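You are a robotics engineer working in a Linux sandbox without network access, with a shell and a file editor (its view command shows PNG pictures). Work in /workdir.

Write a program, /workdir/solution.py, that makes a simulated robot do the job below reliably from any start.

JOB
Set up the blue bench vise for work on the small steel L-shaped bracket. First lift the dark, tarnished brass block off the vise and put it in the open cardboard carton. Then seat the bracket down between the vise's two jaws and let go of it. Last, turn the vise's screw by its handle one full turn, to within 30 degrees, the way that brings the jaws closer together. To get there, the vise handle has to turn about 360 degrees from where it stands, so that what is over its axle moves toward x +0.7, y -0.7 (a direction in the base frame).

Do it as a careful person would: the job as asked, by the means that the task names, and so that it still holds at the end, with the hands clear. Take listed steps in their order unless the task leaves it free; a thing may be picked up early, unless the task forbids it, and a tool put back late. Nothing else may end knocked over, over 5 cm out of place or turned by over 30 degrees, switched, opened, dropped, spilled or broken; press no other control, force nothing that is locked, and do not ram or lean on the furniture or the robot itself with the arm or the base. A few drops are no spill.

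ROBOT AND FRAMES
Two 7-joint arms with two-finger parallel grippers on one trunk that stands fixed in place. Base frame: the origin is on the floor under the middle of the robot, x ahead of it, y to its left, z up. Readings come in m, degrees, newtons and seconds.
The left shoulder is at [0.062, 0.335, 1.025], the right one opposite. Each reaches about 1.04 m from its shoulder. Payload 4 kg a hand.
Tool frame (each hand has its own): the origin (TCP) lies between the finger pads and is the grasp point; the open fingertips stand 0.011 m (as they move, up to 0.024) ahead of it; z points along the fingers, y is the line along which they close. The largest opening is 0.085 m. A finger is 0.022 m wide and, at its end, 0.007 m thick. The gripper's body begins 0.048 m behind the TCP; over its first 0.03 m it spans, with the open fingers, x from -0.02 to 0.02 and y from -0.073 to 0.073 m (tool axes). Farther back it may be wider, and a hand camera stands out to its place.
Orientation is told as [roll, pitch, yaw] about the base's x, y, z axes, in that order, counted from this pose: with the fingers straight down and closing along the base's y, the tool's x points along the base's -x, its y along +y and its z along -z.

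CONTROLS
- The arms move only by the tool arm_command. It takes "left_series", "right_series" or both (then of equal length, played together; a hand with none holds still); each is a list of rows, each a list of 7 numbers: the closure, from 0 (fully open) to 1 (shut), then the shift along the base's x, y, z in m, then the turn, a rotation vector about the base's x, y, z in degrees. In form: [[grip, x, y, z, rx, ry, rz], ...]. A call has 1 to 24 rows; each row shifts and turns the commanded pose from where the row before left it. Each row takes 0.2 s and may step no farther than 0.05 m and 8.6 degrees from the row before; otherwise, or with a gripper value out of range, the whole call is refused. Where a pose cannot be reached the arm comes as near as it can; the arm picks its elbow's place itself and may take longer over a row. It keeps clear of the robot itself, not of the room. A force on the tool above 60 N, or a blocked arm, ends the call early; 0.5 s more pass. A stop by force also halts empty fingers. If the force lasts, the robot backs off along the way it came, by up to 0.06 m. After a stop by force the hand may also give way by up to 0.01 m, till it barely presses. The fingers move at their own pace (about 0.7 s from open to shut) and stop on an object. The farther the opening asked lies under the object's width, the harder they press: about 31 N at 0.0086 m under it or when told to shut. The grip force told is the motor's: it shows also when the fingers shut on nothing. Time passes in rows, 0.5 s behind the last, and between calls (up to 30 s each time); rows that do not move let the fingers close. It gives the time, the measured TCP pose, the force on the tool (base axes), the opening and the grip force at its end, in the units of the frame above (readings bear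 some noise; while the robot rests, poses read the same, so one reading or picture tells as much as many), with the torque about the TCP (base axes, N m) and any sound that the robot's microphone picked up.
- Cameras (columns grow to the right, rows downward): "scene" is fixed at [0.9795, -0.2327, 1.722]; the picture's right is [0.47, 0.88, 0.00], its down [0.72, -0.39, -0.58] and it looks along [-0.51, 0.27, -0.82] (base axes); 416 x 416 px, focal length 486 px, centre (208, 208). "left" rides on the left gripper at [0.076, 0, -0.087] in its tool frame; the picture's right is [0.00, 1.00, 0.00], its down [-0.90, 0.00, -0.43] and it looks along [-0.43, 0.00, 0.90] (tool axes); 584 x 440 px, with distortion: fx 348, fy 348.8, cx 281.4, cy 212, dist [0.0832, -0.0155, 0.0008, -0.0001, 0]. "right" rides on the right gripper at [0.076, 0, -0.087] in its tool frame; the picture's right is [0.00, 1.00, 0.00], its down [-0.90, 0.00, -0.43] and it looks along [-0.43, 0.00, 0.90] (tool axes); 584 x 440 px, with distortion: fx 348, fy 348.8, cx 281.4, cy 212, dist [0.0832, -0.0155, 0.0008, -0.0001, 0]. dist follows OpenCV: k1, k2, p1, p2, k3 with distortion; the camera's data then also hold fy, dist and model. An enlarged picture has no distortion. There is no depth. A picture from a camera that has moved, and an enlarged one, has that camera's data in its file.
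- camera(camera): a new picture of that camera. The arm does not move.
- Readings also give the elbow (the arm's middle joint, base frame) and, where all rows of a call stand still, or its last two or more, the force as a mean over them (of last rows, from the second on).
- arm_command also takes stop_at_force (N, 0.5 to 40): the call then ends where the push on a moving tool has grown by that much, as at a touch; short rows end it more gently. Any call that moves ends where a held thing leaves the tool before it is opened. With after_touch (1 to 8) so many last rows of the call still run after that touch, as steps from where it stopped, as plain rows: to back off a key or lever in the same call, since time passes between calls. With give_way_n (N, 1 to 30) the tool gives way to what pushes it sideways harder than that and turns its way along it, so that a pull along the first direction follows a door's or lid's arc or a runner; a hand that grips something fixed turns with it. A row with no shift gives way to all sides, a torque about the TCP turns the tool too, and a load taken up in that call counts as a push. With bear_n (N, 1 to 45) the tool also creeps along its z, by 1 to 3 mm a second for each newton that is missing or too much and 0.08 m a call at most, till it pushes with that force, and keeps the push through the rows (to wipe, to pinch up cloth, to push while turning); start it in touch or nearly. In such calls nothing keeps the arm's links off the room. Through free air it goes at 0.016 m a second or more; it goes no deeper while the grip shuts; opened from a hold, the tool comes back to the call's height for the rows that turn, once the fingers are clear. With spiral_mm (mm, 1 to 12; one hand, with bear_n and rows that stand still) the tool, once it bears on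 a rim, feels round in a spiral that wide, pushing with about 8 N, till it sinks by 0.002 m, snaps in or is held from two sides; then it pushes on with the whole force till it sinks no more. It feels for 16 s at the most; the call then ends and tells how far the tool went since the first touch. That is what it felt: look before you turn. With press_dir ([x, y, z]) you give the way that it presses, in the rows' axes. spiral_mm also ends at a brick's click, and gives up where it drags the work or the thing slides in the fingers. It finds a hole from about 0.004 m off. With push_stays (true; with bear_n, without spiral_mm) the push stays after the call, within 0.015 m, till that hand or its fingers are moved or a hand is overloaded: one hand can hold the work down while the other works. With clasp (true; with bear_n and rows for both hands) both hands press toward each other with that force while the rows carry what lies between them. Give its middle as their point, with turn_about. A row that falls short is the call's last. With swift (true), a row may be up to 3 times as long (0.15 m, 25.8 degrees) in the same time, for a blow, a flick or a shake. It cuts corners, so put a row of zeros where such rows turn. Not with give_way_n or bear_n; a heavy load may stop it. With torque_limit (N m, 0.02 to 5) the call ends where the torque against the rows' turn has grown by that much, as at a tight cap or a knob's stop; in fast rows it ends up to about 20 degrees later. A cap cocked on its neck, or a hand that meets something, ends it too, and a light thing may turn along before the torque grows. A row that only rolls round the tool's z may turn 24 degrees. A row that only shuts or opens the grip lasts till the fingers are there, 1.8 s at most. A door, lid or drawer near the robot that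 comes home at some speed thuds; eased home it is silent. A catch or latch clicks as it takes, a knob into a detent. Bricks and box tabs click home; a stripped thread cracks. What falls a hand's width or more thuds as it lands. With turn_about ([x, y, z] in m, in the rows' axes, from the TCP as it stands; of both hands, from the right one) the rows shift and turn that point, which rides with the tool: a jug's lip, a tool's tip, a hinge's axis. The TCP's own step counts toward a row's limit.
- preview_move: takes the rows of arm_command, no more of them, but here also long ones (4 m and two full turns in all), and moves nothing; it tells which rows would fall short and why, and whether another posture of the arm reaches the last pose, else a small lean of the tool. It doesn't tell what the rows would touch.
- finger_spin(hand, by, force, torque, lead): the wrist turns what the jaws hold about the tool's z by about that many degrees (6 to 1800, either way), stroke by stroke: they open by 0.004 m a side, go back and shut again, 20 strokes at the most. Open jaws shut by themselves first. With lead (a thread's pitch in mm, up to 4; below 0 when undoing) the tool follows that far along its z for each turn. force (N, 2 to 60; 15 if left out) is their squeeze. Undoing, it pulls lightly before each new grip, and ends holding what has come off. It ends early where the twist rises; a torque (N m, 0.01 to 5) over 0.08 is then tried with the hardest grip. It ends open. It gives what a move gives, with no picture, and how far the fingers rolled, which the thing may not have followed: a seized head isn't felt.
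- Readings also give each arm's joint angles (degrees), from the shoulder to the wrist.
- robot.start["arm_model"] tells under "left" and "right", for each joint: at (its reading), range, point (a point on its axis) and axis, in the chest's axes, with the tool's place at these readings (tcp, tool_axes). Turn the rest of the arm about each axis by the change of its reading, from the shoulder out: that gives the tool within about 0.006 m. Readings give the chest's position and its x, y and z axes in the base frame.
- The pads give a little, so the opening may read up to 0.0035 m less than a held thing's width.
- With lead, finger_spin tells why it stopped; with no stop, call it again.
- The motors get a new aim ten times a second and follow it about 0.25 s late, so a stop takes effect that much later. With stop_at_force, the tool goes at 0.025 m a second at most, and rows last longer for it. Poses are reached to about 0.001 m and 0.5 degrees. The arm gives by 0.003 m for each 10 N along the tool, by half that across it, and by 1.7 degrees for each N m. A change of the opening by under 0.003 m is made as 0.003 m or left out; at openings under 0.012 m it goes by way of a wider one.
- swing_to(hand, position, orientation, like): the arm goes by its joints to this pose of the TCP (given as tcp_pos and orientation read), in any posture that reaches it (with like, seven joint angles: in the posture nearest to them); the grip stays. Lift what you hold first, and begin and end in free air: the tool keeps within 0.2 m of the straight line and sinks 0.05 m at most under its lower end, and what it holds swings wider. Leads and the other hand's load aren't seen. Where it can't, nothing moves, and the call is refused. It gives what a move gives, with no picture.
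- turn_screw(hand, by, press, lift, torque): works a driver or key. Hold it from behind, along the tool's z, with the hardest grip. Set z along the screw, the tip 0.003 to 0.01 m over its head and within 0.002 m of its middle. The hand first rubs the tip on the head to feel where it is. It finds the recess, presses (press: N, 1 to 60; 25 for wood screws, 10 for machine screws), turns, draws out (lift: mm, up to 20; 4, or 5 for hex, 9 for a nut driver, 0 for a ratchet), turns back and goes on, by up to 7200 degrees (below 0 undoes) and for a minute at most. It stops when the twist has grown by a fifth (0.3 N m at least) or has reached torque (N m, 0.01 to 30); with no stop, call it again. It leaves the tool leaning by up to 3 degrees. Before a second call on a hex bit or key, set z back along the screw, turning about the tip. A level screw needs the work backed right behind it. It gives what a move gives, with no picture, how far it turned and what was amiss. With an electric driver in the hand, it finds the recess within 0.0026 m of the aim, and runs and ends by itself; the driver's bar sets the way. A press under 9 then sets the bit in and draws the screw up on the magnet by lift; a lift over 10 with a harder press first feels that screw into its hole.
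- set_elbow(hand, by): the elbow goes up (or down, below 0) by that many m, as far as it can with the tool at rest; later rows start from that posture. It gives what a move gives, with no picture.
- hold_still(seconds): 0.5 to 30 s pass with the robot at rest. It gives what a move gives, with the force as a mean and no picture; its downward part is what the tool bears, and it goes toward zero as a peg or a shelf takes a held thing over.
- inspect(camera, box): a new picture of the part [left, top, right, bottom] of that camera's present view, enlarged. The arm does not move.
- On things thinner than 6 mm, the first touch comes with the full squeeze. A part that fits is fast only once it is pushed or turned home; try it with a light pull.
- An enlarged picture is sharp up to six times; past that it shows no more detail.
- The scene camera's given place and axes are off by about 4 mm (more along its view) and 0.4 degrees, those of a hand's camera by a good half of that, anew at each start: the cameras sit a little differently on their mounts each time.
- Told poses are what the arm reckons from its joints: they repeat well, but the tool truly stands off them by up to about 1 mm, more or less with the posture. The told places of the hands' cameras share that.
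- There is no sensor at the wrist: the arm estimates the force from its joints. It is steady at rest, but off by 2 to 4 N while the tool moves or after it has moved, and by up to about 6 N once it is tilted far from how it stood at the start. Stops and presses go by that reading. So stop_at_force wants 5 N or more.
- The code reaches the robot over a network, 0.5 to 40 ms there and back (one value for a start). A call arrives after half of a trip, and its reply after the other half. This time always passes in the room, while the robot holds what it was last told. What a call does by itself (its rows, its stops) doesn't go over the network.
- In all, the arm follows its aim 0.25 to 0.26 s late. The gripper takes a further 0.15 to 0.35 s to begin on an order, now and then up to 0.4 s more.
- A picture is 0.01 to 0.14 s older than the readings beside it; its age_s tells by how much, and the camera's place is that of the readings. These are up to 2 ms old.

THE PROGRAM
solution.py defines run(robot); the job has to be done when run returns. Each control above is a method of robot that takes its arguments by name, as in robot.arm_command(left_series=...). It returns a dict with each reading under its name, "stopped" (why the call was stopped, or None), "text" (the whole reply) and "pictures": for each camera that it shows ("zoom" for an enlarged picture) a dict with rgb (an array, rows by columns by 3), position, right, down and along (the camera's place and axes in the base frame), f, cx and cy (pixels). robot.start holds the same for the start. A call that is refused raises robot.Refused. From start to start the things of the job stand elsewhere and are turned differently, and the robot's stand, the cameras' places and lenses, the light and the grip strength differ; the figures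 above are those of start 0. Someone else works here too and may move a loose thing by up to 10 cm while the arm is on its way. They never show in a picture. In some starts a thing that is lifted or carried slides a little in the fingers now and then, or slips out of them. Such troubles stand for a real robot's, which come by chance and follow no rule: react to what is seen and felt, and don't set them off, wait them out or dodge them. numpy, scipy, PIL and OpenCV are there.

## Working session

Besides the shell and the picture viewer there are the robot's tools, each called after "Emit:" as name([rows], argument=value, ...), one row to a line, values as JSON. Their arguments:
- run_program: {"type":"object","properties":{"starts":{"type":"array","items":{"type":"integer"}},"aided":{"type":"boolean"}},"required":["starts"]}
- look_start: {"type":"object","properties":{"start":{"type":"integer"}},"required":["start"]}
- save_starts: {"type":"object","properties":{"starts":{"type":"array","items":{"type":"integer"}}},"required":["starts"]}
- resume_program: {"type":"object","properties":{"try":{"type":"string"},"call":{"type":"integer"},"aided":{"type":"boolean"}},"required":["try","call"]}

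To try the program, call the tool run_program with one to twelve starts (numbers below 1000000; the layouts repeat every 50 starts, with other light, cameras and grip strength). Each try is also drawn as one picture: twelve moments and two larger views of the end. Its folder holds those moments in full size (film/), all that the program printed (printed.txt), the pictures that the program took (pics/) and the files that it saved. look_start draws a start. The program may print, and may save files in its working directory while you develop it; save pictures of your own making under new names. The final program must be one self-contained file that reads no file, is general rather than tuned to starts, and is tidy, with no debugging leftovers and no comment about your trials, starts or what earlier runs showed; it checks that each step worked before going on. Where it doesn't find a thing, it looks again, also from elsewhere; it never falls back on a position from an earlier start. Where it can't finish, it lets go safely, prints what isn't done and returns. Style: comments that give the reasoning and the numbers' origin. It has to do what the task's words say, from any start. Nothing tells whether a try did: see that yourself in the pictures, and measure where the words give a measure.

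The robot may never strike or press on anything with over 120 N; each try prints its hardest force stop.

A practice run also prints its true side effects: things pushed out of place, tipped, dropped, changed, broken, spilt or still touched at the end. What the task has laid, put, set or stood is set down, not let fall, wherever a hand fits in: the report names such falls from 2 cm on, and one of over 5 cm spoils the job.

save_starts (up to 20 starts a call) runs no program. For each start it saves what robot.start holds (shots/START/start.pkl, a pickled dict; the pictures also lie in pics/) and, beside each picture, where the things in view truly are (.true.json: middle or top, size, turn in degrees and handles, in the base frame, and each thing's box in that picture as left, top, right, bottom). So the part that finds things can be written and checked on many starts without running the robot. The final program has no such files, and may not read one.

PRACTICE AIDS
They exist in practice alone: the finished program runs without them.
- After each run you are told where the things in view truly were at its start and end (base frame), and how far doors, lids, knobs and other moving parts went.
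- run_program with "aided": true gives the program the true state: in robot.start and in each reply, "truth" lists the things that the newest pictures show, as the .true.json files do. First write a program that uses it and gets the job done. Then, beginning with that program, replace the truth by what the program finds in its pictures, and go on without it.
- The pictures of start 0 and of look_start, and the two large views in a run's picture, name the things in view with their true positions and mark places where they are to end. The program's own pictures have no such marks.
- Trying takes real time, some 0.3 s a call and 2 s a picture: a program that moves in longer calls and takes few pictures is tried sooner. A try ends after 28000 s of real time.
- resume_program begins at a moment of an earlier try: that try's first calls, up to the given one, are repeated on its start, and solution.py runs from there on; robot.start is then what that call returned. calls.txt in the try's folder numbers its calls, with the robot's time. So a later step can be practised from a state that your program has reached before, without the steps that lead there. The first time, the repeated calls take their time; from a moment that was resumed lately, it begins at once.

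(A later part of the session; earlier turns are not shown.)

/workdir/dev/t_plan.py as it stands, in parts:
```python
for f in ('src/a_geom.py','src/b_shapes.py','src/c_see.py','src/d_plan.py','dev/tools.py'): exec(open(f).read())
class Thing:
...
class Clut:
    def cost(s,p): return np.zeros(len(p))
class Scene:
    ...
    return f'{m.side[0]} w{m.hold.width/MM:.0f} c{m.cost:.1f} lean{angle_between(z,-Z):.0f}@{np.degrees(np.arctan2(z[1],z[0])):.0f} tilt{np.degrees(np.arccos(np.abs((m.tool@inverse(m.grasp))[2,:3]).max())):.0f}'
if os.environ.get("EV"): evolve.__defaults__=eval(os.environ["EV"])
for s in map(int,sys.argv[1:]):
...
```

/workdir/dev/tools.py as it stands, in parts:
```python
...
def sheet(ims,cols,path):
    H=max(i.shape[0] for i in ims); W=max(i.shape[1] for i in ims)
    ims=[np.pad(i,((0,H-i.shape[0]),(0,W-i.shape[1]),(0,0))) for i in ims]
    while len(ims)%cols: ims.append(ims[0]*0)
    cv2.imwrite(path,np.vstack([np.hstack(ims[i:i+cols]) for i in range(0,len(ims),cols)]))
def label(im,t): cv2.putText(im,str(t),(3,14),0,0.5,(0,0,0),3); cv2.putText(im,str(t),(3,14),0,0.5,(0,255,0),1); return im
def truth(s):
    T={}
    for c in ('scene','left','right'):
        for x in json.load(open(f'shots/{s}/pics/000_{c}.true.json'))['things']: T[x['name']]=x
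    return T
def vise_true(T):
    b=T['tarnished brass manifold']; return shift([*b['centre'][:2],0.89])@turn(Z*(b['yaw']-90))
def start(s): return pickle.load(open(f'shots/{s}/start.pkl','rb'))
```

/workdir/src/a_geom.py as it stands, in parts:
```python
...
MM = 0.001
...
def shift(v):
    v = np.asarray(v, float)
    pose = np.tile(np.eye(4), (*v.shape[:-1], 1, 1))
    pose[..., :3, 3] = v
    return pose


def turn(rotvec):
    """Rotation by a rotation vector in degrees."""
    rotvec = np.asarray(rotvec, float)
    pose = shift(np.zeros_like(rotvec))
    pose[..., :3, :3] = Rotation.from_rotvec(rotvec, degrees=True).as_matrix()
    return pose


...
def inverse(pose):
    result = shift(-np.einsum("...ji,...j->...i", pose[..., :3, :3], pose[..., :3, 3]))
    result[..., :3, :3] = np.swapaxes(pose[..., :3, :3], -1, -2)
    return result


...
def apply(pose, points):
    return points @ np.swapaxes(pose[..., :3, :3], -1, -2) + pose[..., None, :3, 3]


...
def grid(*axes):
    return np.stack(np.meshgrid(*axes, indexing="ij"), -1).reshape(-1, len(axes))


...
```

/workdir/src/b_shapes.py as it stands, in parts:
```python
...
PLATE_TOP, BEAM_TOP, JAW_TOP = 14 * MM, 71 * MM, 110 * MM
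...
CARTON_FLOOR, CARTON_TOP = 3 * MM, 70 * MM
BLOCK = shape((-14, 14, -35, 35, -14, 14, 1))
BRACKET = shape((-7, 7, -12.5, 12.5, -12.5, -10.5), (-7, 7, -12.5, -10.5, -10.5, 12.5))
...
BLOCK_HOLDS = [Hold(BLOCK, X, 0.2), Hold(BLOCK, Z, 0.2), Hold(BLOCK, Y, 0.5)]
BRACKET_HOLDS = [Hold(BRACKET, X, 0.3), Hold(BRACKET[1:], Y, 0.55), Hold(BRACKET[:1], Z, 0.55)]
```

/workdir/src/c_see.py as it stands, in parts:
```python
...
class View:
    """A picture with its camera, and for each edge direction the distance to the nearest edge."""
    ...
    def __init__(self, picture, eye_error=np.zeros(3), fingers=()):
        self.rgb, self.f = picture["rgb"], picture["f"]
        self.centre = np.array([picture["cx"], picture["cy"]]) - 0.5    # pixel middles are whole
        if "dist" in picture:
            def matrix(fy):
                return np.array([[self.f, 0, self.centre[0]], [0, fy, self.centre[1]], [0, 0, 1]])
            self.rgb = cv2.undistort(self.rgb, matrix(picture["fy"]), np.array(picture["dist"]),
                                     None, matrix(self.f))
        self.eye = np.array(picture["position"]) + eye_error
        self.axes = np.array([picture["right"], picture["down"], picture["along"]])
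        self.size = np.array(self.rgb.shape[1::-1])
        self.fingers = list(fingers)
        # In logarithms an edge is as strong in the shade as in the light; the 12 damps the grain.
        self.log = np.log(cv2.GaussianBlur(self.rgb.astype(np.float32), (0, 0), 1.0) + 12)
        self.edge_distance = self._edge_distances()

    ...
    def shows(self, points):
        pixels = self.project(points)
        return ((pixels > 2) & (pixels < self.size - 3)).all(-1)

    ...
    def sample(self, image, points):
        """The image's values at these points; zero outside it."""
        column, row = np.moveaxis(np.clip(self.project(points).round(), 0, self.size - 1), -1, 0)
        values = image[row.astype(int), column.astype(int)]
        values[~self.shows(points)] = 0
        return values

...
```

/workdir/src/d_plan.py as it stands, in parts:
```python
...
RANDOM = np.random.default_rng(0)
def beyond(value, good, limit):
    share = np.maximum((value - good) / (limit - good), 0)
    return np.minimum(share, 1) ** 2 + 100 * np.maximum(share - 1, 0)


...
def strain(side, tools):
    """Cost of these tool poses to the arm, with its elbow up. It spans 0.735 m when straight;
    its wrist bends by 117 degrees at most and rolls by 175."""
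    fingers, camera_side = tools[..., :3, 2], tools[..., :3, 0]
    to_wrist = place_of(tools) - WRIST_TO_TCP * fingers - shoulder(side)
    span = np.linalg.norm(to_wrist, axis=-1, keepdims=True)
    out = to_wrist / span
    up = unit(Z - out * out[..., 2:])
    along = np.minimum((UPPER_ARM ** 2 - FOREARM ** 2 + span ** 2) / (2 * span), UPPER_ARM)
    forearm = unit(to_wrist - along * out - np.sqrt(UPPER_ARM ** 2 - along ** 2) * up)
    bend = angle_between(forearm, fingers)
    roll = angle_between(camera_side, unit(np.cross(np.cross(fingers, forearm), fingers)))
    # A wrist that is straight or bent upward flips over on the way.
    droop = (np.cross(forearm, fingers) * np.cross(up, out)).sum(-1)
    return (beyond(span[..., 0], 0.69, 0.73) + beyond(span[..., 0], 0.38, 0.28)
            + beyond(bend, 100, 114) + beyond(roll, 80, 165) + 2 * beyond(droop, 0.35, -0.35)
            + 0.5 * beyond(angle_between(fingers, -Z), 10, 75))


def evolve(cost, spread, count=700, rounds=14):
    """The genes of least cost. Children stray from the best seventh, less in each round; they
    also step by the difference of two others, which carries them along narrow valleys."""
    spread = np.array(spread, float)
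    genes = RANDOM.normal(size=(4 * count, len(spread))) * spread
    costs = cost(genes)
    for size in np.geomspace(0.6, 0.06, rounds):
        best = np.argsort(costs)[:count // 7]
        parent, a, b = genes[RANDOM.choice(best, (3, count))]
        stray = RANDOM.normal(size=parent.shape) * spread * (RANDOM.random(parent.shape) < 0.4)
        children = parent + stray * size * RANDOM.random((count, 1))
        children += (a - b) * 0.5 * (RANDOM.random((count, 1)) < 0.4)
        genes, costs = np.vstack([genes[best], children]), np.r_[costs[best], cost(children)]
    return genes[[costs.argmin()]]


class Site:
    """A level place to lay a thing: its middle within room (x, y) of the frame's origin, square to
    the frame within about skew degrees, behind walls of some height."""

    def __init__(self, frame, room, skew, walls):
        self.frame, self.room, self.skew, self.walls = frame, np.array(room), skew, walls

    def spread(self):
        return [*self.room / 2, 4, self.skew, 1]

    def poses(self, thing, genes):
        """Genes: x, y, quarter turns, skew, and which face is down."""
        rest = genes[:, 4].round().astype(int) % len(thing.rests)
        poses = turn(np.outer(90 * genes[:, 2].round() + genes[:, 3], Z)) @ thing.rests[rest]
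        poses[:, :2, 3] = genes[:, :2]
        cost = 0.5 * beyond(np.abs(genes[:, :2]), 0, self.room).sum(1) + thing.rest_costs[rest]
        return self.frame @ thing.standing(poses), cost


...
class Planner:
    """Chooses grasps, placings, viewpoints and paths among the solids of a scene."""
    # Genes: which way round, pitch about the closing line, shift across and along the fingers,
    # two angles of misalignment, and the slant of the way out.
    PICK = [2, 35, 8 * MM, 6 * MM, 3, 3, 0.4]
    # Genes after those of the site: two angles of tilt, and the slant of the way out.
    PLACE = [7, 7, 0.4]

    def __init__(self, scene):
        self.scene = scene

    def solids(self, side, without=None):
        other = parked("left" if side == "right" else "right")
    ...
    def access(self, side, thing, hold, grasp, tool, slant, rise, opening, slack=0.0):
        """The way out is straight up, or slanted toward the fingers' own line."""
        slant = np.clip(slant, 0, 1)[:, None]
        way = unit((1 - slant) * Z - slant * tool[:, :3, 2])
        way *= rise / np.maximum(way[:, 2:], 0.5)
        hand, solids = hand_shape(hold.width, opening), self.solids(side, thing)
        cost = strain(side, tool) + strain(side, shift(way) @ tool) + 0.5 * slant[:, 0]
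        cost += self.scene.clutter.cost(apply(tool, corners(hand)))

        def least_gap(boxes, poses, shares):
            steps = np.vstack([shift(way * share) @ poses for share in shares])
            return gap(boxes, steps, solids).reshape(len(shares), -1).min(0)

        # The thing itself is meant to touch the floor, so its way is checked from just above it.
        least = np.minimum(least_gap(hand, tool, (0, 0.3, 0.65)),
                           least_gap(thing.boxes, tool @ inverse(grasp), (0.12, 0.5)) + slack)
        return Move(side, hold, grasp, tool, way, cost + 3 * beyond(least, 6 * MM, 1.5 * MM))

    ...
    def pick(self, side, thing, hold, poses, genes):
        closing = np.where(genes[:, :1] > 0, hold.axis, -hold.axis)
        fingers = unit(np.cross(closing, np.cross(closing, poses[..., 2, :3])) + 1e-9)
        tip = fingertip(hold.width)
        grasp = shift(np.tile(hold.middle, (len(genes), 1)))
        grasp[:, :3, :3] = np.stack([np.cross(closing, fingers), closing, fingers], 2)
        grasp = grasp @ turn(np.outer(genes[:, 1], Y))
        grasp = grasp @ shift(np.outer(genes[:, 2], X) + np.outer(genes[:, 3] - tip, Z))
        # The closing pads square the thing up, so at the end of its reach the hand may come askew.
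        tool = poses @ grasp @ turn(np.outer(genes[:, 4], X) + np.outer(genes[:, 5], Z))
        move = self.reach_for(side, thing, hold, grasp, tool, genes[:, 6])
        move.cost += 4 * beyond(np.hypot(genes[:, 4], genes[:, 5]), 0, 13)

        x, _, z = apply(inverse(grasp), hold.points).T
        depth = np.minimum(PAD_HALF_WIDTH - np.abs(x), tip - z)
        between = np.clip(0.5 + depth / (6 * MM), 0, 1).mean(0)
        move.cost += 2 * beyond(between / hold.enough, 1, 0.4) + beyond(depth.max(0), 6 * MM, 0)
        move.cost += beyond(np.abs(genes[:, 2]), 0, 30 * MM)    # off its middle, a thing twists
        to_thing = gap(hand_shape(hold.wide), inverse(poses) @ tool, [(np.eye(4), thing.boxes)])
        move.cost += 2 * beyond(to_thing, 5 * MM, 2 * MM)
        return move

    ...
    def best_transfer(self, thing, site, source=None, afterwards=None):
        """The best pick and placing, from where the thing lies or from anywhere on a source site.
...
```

```bash
cd /workdir; export OMP_NUM_THREADS=1; python - <<'EOF'
s=open('src/d_plan.py').read()
i=s.index('def evolve('); j=s.index('class Site')
s=s[:i]+'''def evolve(cost, spread, families=24, brood=50, rounds=30):
    """The genes of least cost. The best of many random draws each found a family, whose children
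    scatter the way its best children went, and so follow narrow valleys (as in CMA-ES). Poor
    families die out. A gene whose spread is 0 is a choice, drawn once from 0 to 1."""
    spread = np.array(spread, float)
    size = len(spread)
    genes = np.where(spread > 0, RANDOM.normal(size=(3000, size)) * spread,
                     RANDOM.random((3000, size)))
    costs = cost(genes)
    founders = np.argsort(costs)[:families]
    best, least = genes[founders], costs[founders]
    middle, scatter = best, np.tile(0.5 * np.eye(size), (families, 1, 1))
    for alive in np.geomspace(families, 2, rounds).round().astype(int):
        keep = np.argsort(least)[:alive]
        best, least, middle, scatter = best[keep], least[keep], middle[keep], scatter[keep]
        steps = RANDOM.normal(size=(alive, brood, size)) @ np.linalg.cholesky(scatter).mT
        genes = middle[:, None] + steps * spread
        costs = cost(genes.reshape(-1, size)).reshape(alive, brood)
        family, order = np.arange(alive), np.argsort(costs)
        better = costs.min(1) < least
        best[better], least[better] = genes[family, order[:, 0]][better], costs.min(1)[better]
        elite = steps[family[:, None], order[:, :brood // 7]]
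        middle = middle + elite.mean(1) * spread
        scatter = KEEP * scatter + (1 - KEEP) * elite.mT @ elite / (brood // 7)
    return best[[least.argmin()]]
KEEP=0.7


'''+s[j:]
s=s.replace('[*self.room / 2, 4, self.skew, 1]','[*self.room / 2, 0, self.skew, 0]')
s=s.replace('rest = genes[:, 4].round().astype(int) % len(thing.rests)','rest = (genes[:, 4] * len(thing.rests)).astype(int)')
s=s.replace('90 * genes[:, 2].round() + genes[:, 3]','90 * np.floor(4 * genes[:, 2]) + genes[:, 3]')
s=s.replace('PICK = [2, 35','PICK = [0, 35').replace('genes[:, :1] > 0,','genes[:, :1] > 0.5,')
s=s.replace("return np.minimum(share, 1) ** 2 + 100 * np.maximum(share - 1, 0)","return np.minimum(share, 1) ** 2 + SL * np.maximum(share - 1, 0)**PW\nSL,PW=20,0.5")
s=s.replace("cost + 3 * beyond(least, 6 * MM, 1.5 * MM)","cost + beyond(least, 6 * MM, 1.5 * MM)+ 2*np.clip((6*MM-least)/(4.5*MM),0,1)**2")
open('src/d_plan.py','w').write(s)
t=open('dev/t_plan.py').read()
head=t[:t.index('if os.environ')]
open('dev/b_plan.py','w').write(head+'''
def setup(s):
    T=truth(s); sc=Scene(); sc.clutter=Clut(); sc.V=V=vise_true(T)
    c=T['empty pump carton']; sc.C=shift([*c['centre'][:2],.89])@turn(Z*c['yaw'])
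    sc.block=Thing(BLOCK,BLOCK_HOLDS[:1],[Y*0],[0]); sc.block.pose=V@shift(Z*0.124)
    b=T['corner brace']; sc.bracket=Thing(BRACKET,BRACKET_HOLDS[1:2],[Y*0],[0]); sc.bracket.pose=shift([*b['centre'][:2],.9025])@turn(Z*b['yaw'])
    cu=(inverse(V)@sc.C)[0,3]
    return sc,Planner(sc),Site(V@shift([cu/2,0.09,0]),(abs(cu)/2,0.08),45,0),Site(sc.C@shift(Z*CARTON_FLOOR),(0.04,0.02),6,0.067),Site(V@shift(Z*BEAM_TOP),(0.006,0.012),20,0.039)
class RS(dict):
    def __iter__(s): return iter(['right'])
SIDES=RS(SIDES)
for cfg in sys.argv[1:]:
    SL,PW,KEEP,*ev=eval(cfg); evolve.__defaults__=tuple(ev); out=[]; t0=time.time()
    for s,kind in ((24,'b'),(9,'b'),(0,'b'),(24,'s'),(22,'k')):
        r=[]
        for rep in range(5):
            sc,P,bench,carton,slot=setup(s)
            if kind!='b': sc.block.pose=sc.C@shift(Z*.017)
            a,b=P.best_transfer(sc.block,carton) if kind=='b' else P.best_transfer(sc.bracket,slot,bench if kind=='s' else None)
            r.append(a.cost+b.cost)
        out.append(np.round(np.sort(r),1))
    print(cfg,f'{(time.time()-t0)/25:.2f}s',*out,flush=True)
''')
EOF
(python dev/b_plan.py 20,0.5,0.7,24,50,30 10,1,0.7,24,50,30 20,0.5,0.5,24,50,30 20,0.5,0.7,12,100,30 > /tmp/a.txt & python dev/b_plan.py 20,0.5,0.7,24,50,60 10,1,0.7,24,50,60 10,1,0.6,12,100,50 > /tmp/b.txt; wait); cat /tmp/a.txt /tmp/b.txt
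```

```text
20,0.5,0.7,24,50,30 0.74s [6.2 6.3 6.4 6.4 6.4] [4.9 5.3 5.4 6.3 8.5] [1.9 1.9 2.  2.  2. ] [ 6.2  6.6  7.3  7.3 12.1] [8.  8.  8.1 8.2 8.3]
10,1,0.7,24,50,30 0.69s [5.9 6.1 6.3 6.4 6.5] [4.8 4.8 4.9 5.  5. ] [1.9 1.9 1.9 1.9 2. ] [6.6 6.7 6.9 7.1 7.3] [8.  8.  8.1 8.2 8.4]
20,0.5,0.5,24,50,30 0.79s [5.8 5.9 6.  6.  6.2] [ 5.2  5.3  5.5  8.3 22.2] [1.7 1.7 1.8 1.8 1.8] [ 7.   7.   7.4 11.6 12.6] [7.8 7.9 8.  8.1 8.1]
20,0.5,0.7,12,100,30 0.85s [6.1 6.2 6.3 6.4 6.6] [ 4.8  6.7 10.3 23.  25.5] [1.8 1.9 1.9 1.9 1.9] [ 6.1  6.8  7.5 10.6 10.9] [7.9 7.9 8.  8.  8. ]
20,0.5,0.7,24,50,60 1.24s [5.7 5.7 5.7 5.7 5.7] [4.6 4.6 4.6 4.7 8.2] [1.7 1.7 1.7 1.7 1.7] [5.4 5.8 6.4 6.9 9.8] [7.7 7.7 7.7 7.7 7.7]
10,1,0.7,24,50,60 1.22s [5.7 5.7 5.7 5.7 5.7] [4.6 4.6 4.6 4.6 4.6] [1.7 1.7 1.7 1.7 1.7] [5.5 5.7 6.1 6.1 6.1] [7.7 7.7 7.7 7.7 7.8]
10,1,0.6,12,100,50 1.18s [5.7 5.7 5.7 5.7 5.7] [4.6 4.6 4.6 4.6 6.2] [1.7 1.7 1.7 1.7 1.7] [5.3 5.3 5.4 5.5 5.7] [7.7 7.7 7.7 7.7 7.7]
```

```bash
cd /workdir; export OMP_NUM_THREADS=1; python - <<'EOF'
s=open('src/d_plan.py').read()
s=s.replace("cost + beyond(least, 6 * MM, 1.5 * MM)+ 2*np.clip((6*MM-least)/(4.5*MM),0,1)**2","cost + 2 * beyond(least, 6 * MM, 1 * MM)")
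s=s.replace("return (beyond(span[..., 0], 0.69, 0.73)","return (beyond(span[..., 0], 0.70, 0.73)")
open('src/d_plan.py','w').write(s)
EOF
(python dev/b_plan.py 20,1,0.6,24,60,40 15,1,0.6,24,60,40  > /tmp/a.txt & python dev/b_plan.py 20,1,0.6,32,70,40 20,1,0.7,24,70,40 > /tmp/b.txt; wait); cat /tmp/a.txt /tmp/b.txt
```

```text
20,1,0.6,24,60,40 0.94s [4.4 4.4 4.4 4.4 4.6] [4.3 4.3 4.3 4.3 4.4] [1.1 1.1 1.1 1.1 1.1] [4.4 4.5 5.  5.1 5.7] [6.4 6.4 6.4 6.5 6.5]
15,1,0.6,24,60,40 1.00s [4.4 4.4 4.4 4.6 4.6] [4.3 4.3 4.4 4.4 4.5] [1.1 1.1 1.1 1.1 1.1] [4.6 4.7 4.9 4.9 5. ] [6.4 6.4 6.4 6.5 6.5]
20,1,0.6,32,70,40 1.29s [4.4 4.4 4.4 4.4 4.4] [4.3 4.3 4.3 4.4 4.7] [1.1 1.1 1.1 1.1 1.1] [4.5 4.7 4.7 4.8 5.3] [6.4 6.4 6.4 6.4 6.4]
20,1,0.7,24,70,40 1.10s [4.5 4.5 4.5 4.5 4.5] [4.3 4.3 4.3 4.4 5.6] [1.1 1.2 1.2 1.2 1.2] [4.6 4.7 4.9 4.9 5.4] [6.4 6.4 6.4 6.4 6.5]
```

```bash
cd /workdir; export OMP_NUM_THREADS=1; python - <<'EOF'
s=open('src/d_plan.py').read()
s=s.replace("SL * np.maximum(share - 1, 0)**PW\nSL,PW=20,0.5","20 * np.maximum(share - 1, 0)")
s=s.replace("families=24, brood=50, rounds=30","families=24, brood=60, rounds=40").replace("KEEP * scatter + (1 - KEEP) *","0.6 * scatter + 0.4 *").replace("KEEP=0.7\n","")
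open('src/d_plan.py','w').write(s)
s=open('src/c_see.py').read()
s=s.replace("self.log = np.log(cv2.GaussianBlur(self.rgb.astype(np.float32), (0, 0), 1.0) + 12)","self.log = cv2.GaussianBlur(np.log(self.rgb.astype(np.float32) + 12), (0, 0), 1.0)")
open('src/c_see.py','w').write(s)
EOF
cat > dev/col.py <<'EOF'
for f in ('src/a_geom.py','src/b_shapes.py','src/c_see.py','dev/tools.py'): exec(open(f).read())
import matplotlib; matplotlib.use('Agg'); import matplotlib.pyplot as plt
EOF
python -c "import matplotlib" ; cat > dev/col.py <<'EOF'
for f in ('src/a_geom.py','src/b_shapes.py','src/c_see.py','dev/tools.py'): exec(open(f).read())
ims=[]
for s in range(35):
    T=truth(s); V=vise_true(T); v=View(start(s)['pictures']['scene'])
    im=v.rgb[:,:,::-1].copy(); ims.append(label(cv2.resize(im,(280,280),interpolation=cv2.INTER_AREA),s))
    def ch(p):
        p=p[v.shows(p)]
        if not len(p): return 'none'
        c=v.sample(v.log,p); a=c[:,0]-c[:,1]; b=c[:,1]-c[:,2]
        return '%5.2f %5.2f L%3.0f'%(np.median(a),np.median(b),np.exp(np.median(c[:,1]))-12)
    b=T['corner brace']
    print('%2d'%s,'wood',ch(apply(V,grid(np.arange(-.5,-.1,.01),np.arange(0,.35,.01),[0]))),'| jaw',ch(apply(V,grid([-.04,-.03,.03,.04],[-.035,.035],[.11]))),'| block',ch(apply(V,grid([-.005,.005],[-.03,0,.03],[.138]))),'| carton',ch(np.array(T['empty pump carton']['centre'])+grid([-.02,0,.02],[-.02,0,.02],[0])),'| br',ch(np.array([b['centre']])-[0,0,.005]))
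sheet(ims,7,'dev/m.png')
EOF
python dev/col.py
```

```text
 0 wood  0.33  0.44 L 92 | jaw -0.18 -0.10 L 87 | block  0.06  0.45 L116 | carton  0.34  0.43 L 57 | br  0.23  0.25 L122
 1 wood  0.27  0.42 L106 | jaw -0.26 -0.15 L118 | block  0.13  0.56 L160 | carton  0.27  0.36 L 61 | br -0.01  0.02 L116
 2 wood  0.25  0.41 L 83 | jaw -0.28 -0.13 L 85 | block  0.03  0.28 L 86 | carton  0.25  0.38 L 49 | br  0.17  0.28 L 78
 3 wood  0.26  0.42 L105 | jaw -0.33 -0.17 L106 | block  0.15  0.60 L 87 | carton  0.22  0.35 L109 | br  0.11  0.15 L 80
 4 wood  0.25  0.40 L 95 | jaw -0.23 -0.16 L 93 | block  0.01  0.41 L145 | carton  0.25  0.40 L 75 | br  0.00  0.02 L133
 5 wood  0.27  0.44 L 95 | jaw -0.25 -0.09 L 75 | block  0.14  0.51 L 82 | carton  0.28  0.41 L 53 | br  0.07  0.13 L 85
 6 wood  0.25  0.40 L 89 | jaw -0.23 -0.14 L 97 | block  0.04  0.49 L112 | carton  0.24  0.36 L 93 | br  0.04  0.08 L143
 7 wood  0.28  0.43 L 84 | jaw -0.22 -0.11 L 99 | block  0.07  0.50 L108 | carton  0.29  0.45 L 34 | br  0.07  0.10 L129
 8 wood  0.24  0.39 L 91 | jaw -0.19 -0.13 L124 | block -0.00  0.21 L214 | carton  0.24  0.40 L 65 | br -0.01 -0.00 L204
 9 wood  0.29  0.41 L 91 | jaw -0.21 -0.14 L100 | block  0.13  0.56 L159 | carton  0.30  0.40 L 38 | br  0.05  0.06 L145
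10 wood  0.23  0.40 L 85 | jaw -0.24 -0.13 L106 | block  0.08  0.57 L144 | carton  0.23  0.40 L 66 | br  0.04  0.10 L105
11 wood  0.27  0.43 L 98 | jaw -0.08  0.01 L 77 | block  0.01  0.08 L140 | carton  0.29  0.41 L 43 | br  0.28  0.45 L111
12 wood  0.24  0.41 L 81 | jaw -0.30 -0.16 L 95 | block  0.05  0.48 L 98 | carton  0.27  0.43 L 40 | br -0.01  0.08 L 53
13 wood  0.27  0.41 L107 | jaw -0.22 -0.13 L113 | block  0.08  0.51 L197 | carton  0.27  0.38 L 91 | br  0.01  0.01 L181
14 wood  0.27  0.41 L114 | jaw -0.19 -0.10 L103 | block  0.05  0.46 L106 | carton  0.27  0.39 L 72 | br  0.23  0.32 L 64
15 wood  0.25  0.42 L 98 | jaw -0.02  0.04 L 96 | block -0.01  0.04 L139 | carton  0.22  0.35 L 88 | br -0.29 -0.17 L 39
16 wood  0.24  0.41 L114 | jaw -0.23  0.05 L 75 | block  0.08  0.47 L 86 | carton  0.24  0.38 L 82 | br  0.05  0.10 L 83
17 wood  0.25  0.43 L 95 | jaw -0.23 -0.11 L116 | block  0.07  0.52 L183 | carton  0.24  0.41 L 82 | br  0.03  0.10 L104
18 wood  0.27  0.44 L 75 | jaw -0.29 -0.14 L 84 | block  0.11  0.49 L 71 | carton  0.27  0.43 L 50 | br  0.03  0.09 L101
19 wood  0.27  0.43 L104 | jaw -0.33 -0.18 L107 | block  0.10  0.47 L 85 | carton  0.28  0.39 L 93 | br  0.14  0.19 L114
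20 wood  0.21  0.39 L 94 | jaw -0.29 -0.17 L107 | block -0.09  0.39 L123 | carton  0.22  0.39 L 72 | br -0.30 -0.17 L100
21 wood  0.26  0.38 L 88 | jaw -0.16 -0.13 L126 | block  0.03  0.26 L224 | carton  0.26  0.36 L 53 | br  0.08  0.07 L118
22 wood  0.24  0.42 L101 | jaw -0.24 -0.02 L 78 | block  0.11  0.55 L 73 | carton  0.21  0.34 L 90 | br -0.02  0.05 L106
23 wood  0.27  0.41 L100 | jaw -0.28 -0.16 L 93 | block  0.11  0.50 L112 | carton  0.24  0.36 L 86 | br  0.04  0.04 L106
24 wood  0.25  0.43 L 91 | jaw -0.32 -0.15 L 84 | block  0.12  0.54 L 69 | carton  0.22  0.36 L100 | br -0.01  0.06 L 87
25 wood  0.32  0.44 L 98 | jaw -0.16 -0.11 L116 | block  0.08  0.41 L157 | carton  0.33  0.42 L 44 | br  0.05  0.06 L108
26 wood  0.28  0.42 L 97 | jaw -0.16 -0.06 L122 | block  0.09  0.53 L122 | carton  0.28  0.43 L 75 | br  0.24  0.29 L 95
27 wood  0.12  0.33 L 97 | jaw -0.35 -0.20 L103 | block -0.16  0.34 L113 | carton  0.13  0.32 L 78 | br -0.15 -0.05 L140
28 wood  0.24  0.42 L 90 | jaw -0.23  0.01 L 55 | block  0.12  0.54 L 56 | carton  0.24  0.39 L 62 | br -0.03  0.03 L 89
29 wood  0.25  0.40 L 81 | jaw -0.27 -0.13 L 85 | block -0.05  0.44 L 94 | carton  0.25  0.41 L 68 | br  0.19  0.31 L105
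30 wood  0.26  0.42 L 88 | jaw -0.01 -0.00 L 65 | block  0.01  0.05 L 53 | carton  0.24  0.35 L 79 | br  0.26  0.42 L100
31 wood  0.23  0.39 L 91 | jaw -0.21 -0.06 L 98 | block -0.01  0.50 L 75 | carton  0.24  0.34 L 52 | br  0.04  0.10 L120
32 wood  0.23  0.42 L 93 | jaw -0.19 -0.06 L111 | block  0.02  0.50 L135 | carton  0.25  0.44 L 55 | br -0.05  0.04 L 99
33 wood  0.27  0.38 L103 | jaw -0.23 -0.16 L102 | block  0.07  0.51 L 96 | carton  0.30  0.41 L 46 | br  0.03  0.03 L106
34 wood  0.28  0.43 L 73 | jaw -0.23 -0.11 L 79 | block  0.14  0.50 L 63 | carton  0.26  0.40 L 76 | br  0.02  0.05 L 54Traceback (most recent call last):
  File "<string>", line 1, in <module>
    import matplotlib
ModuleNotFoundError: No module named 'matplotlib'
```

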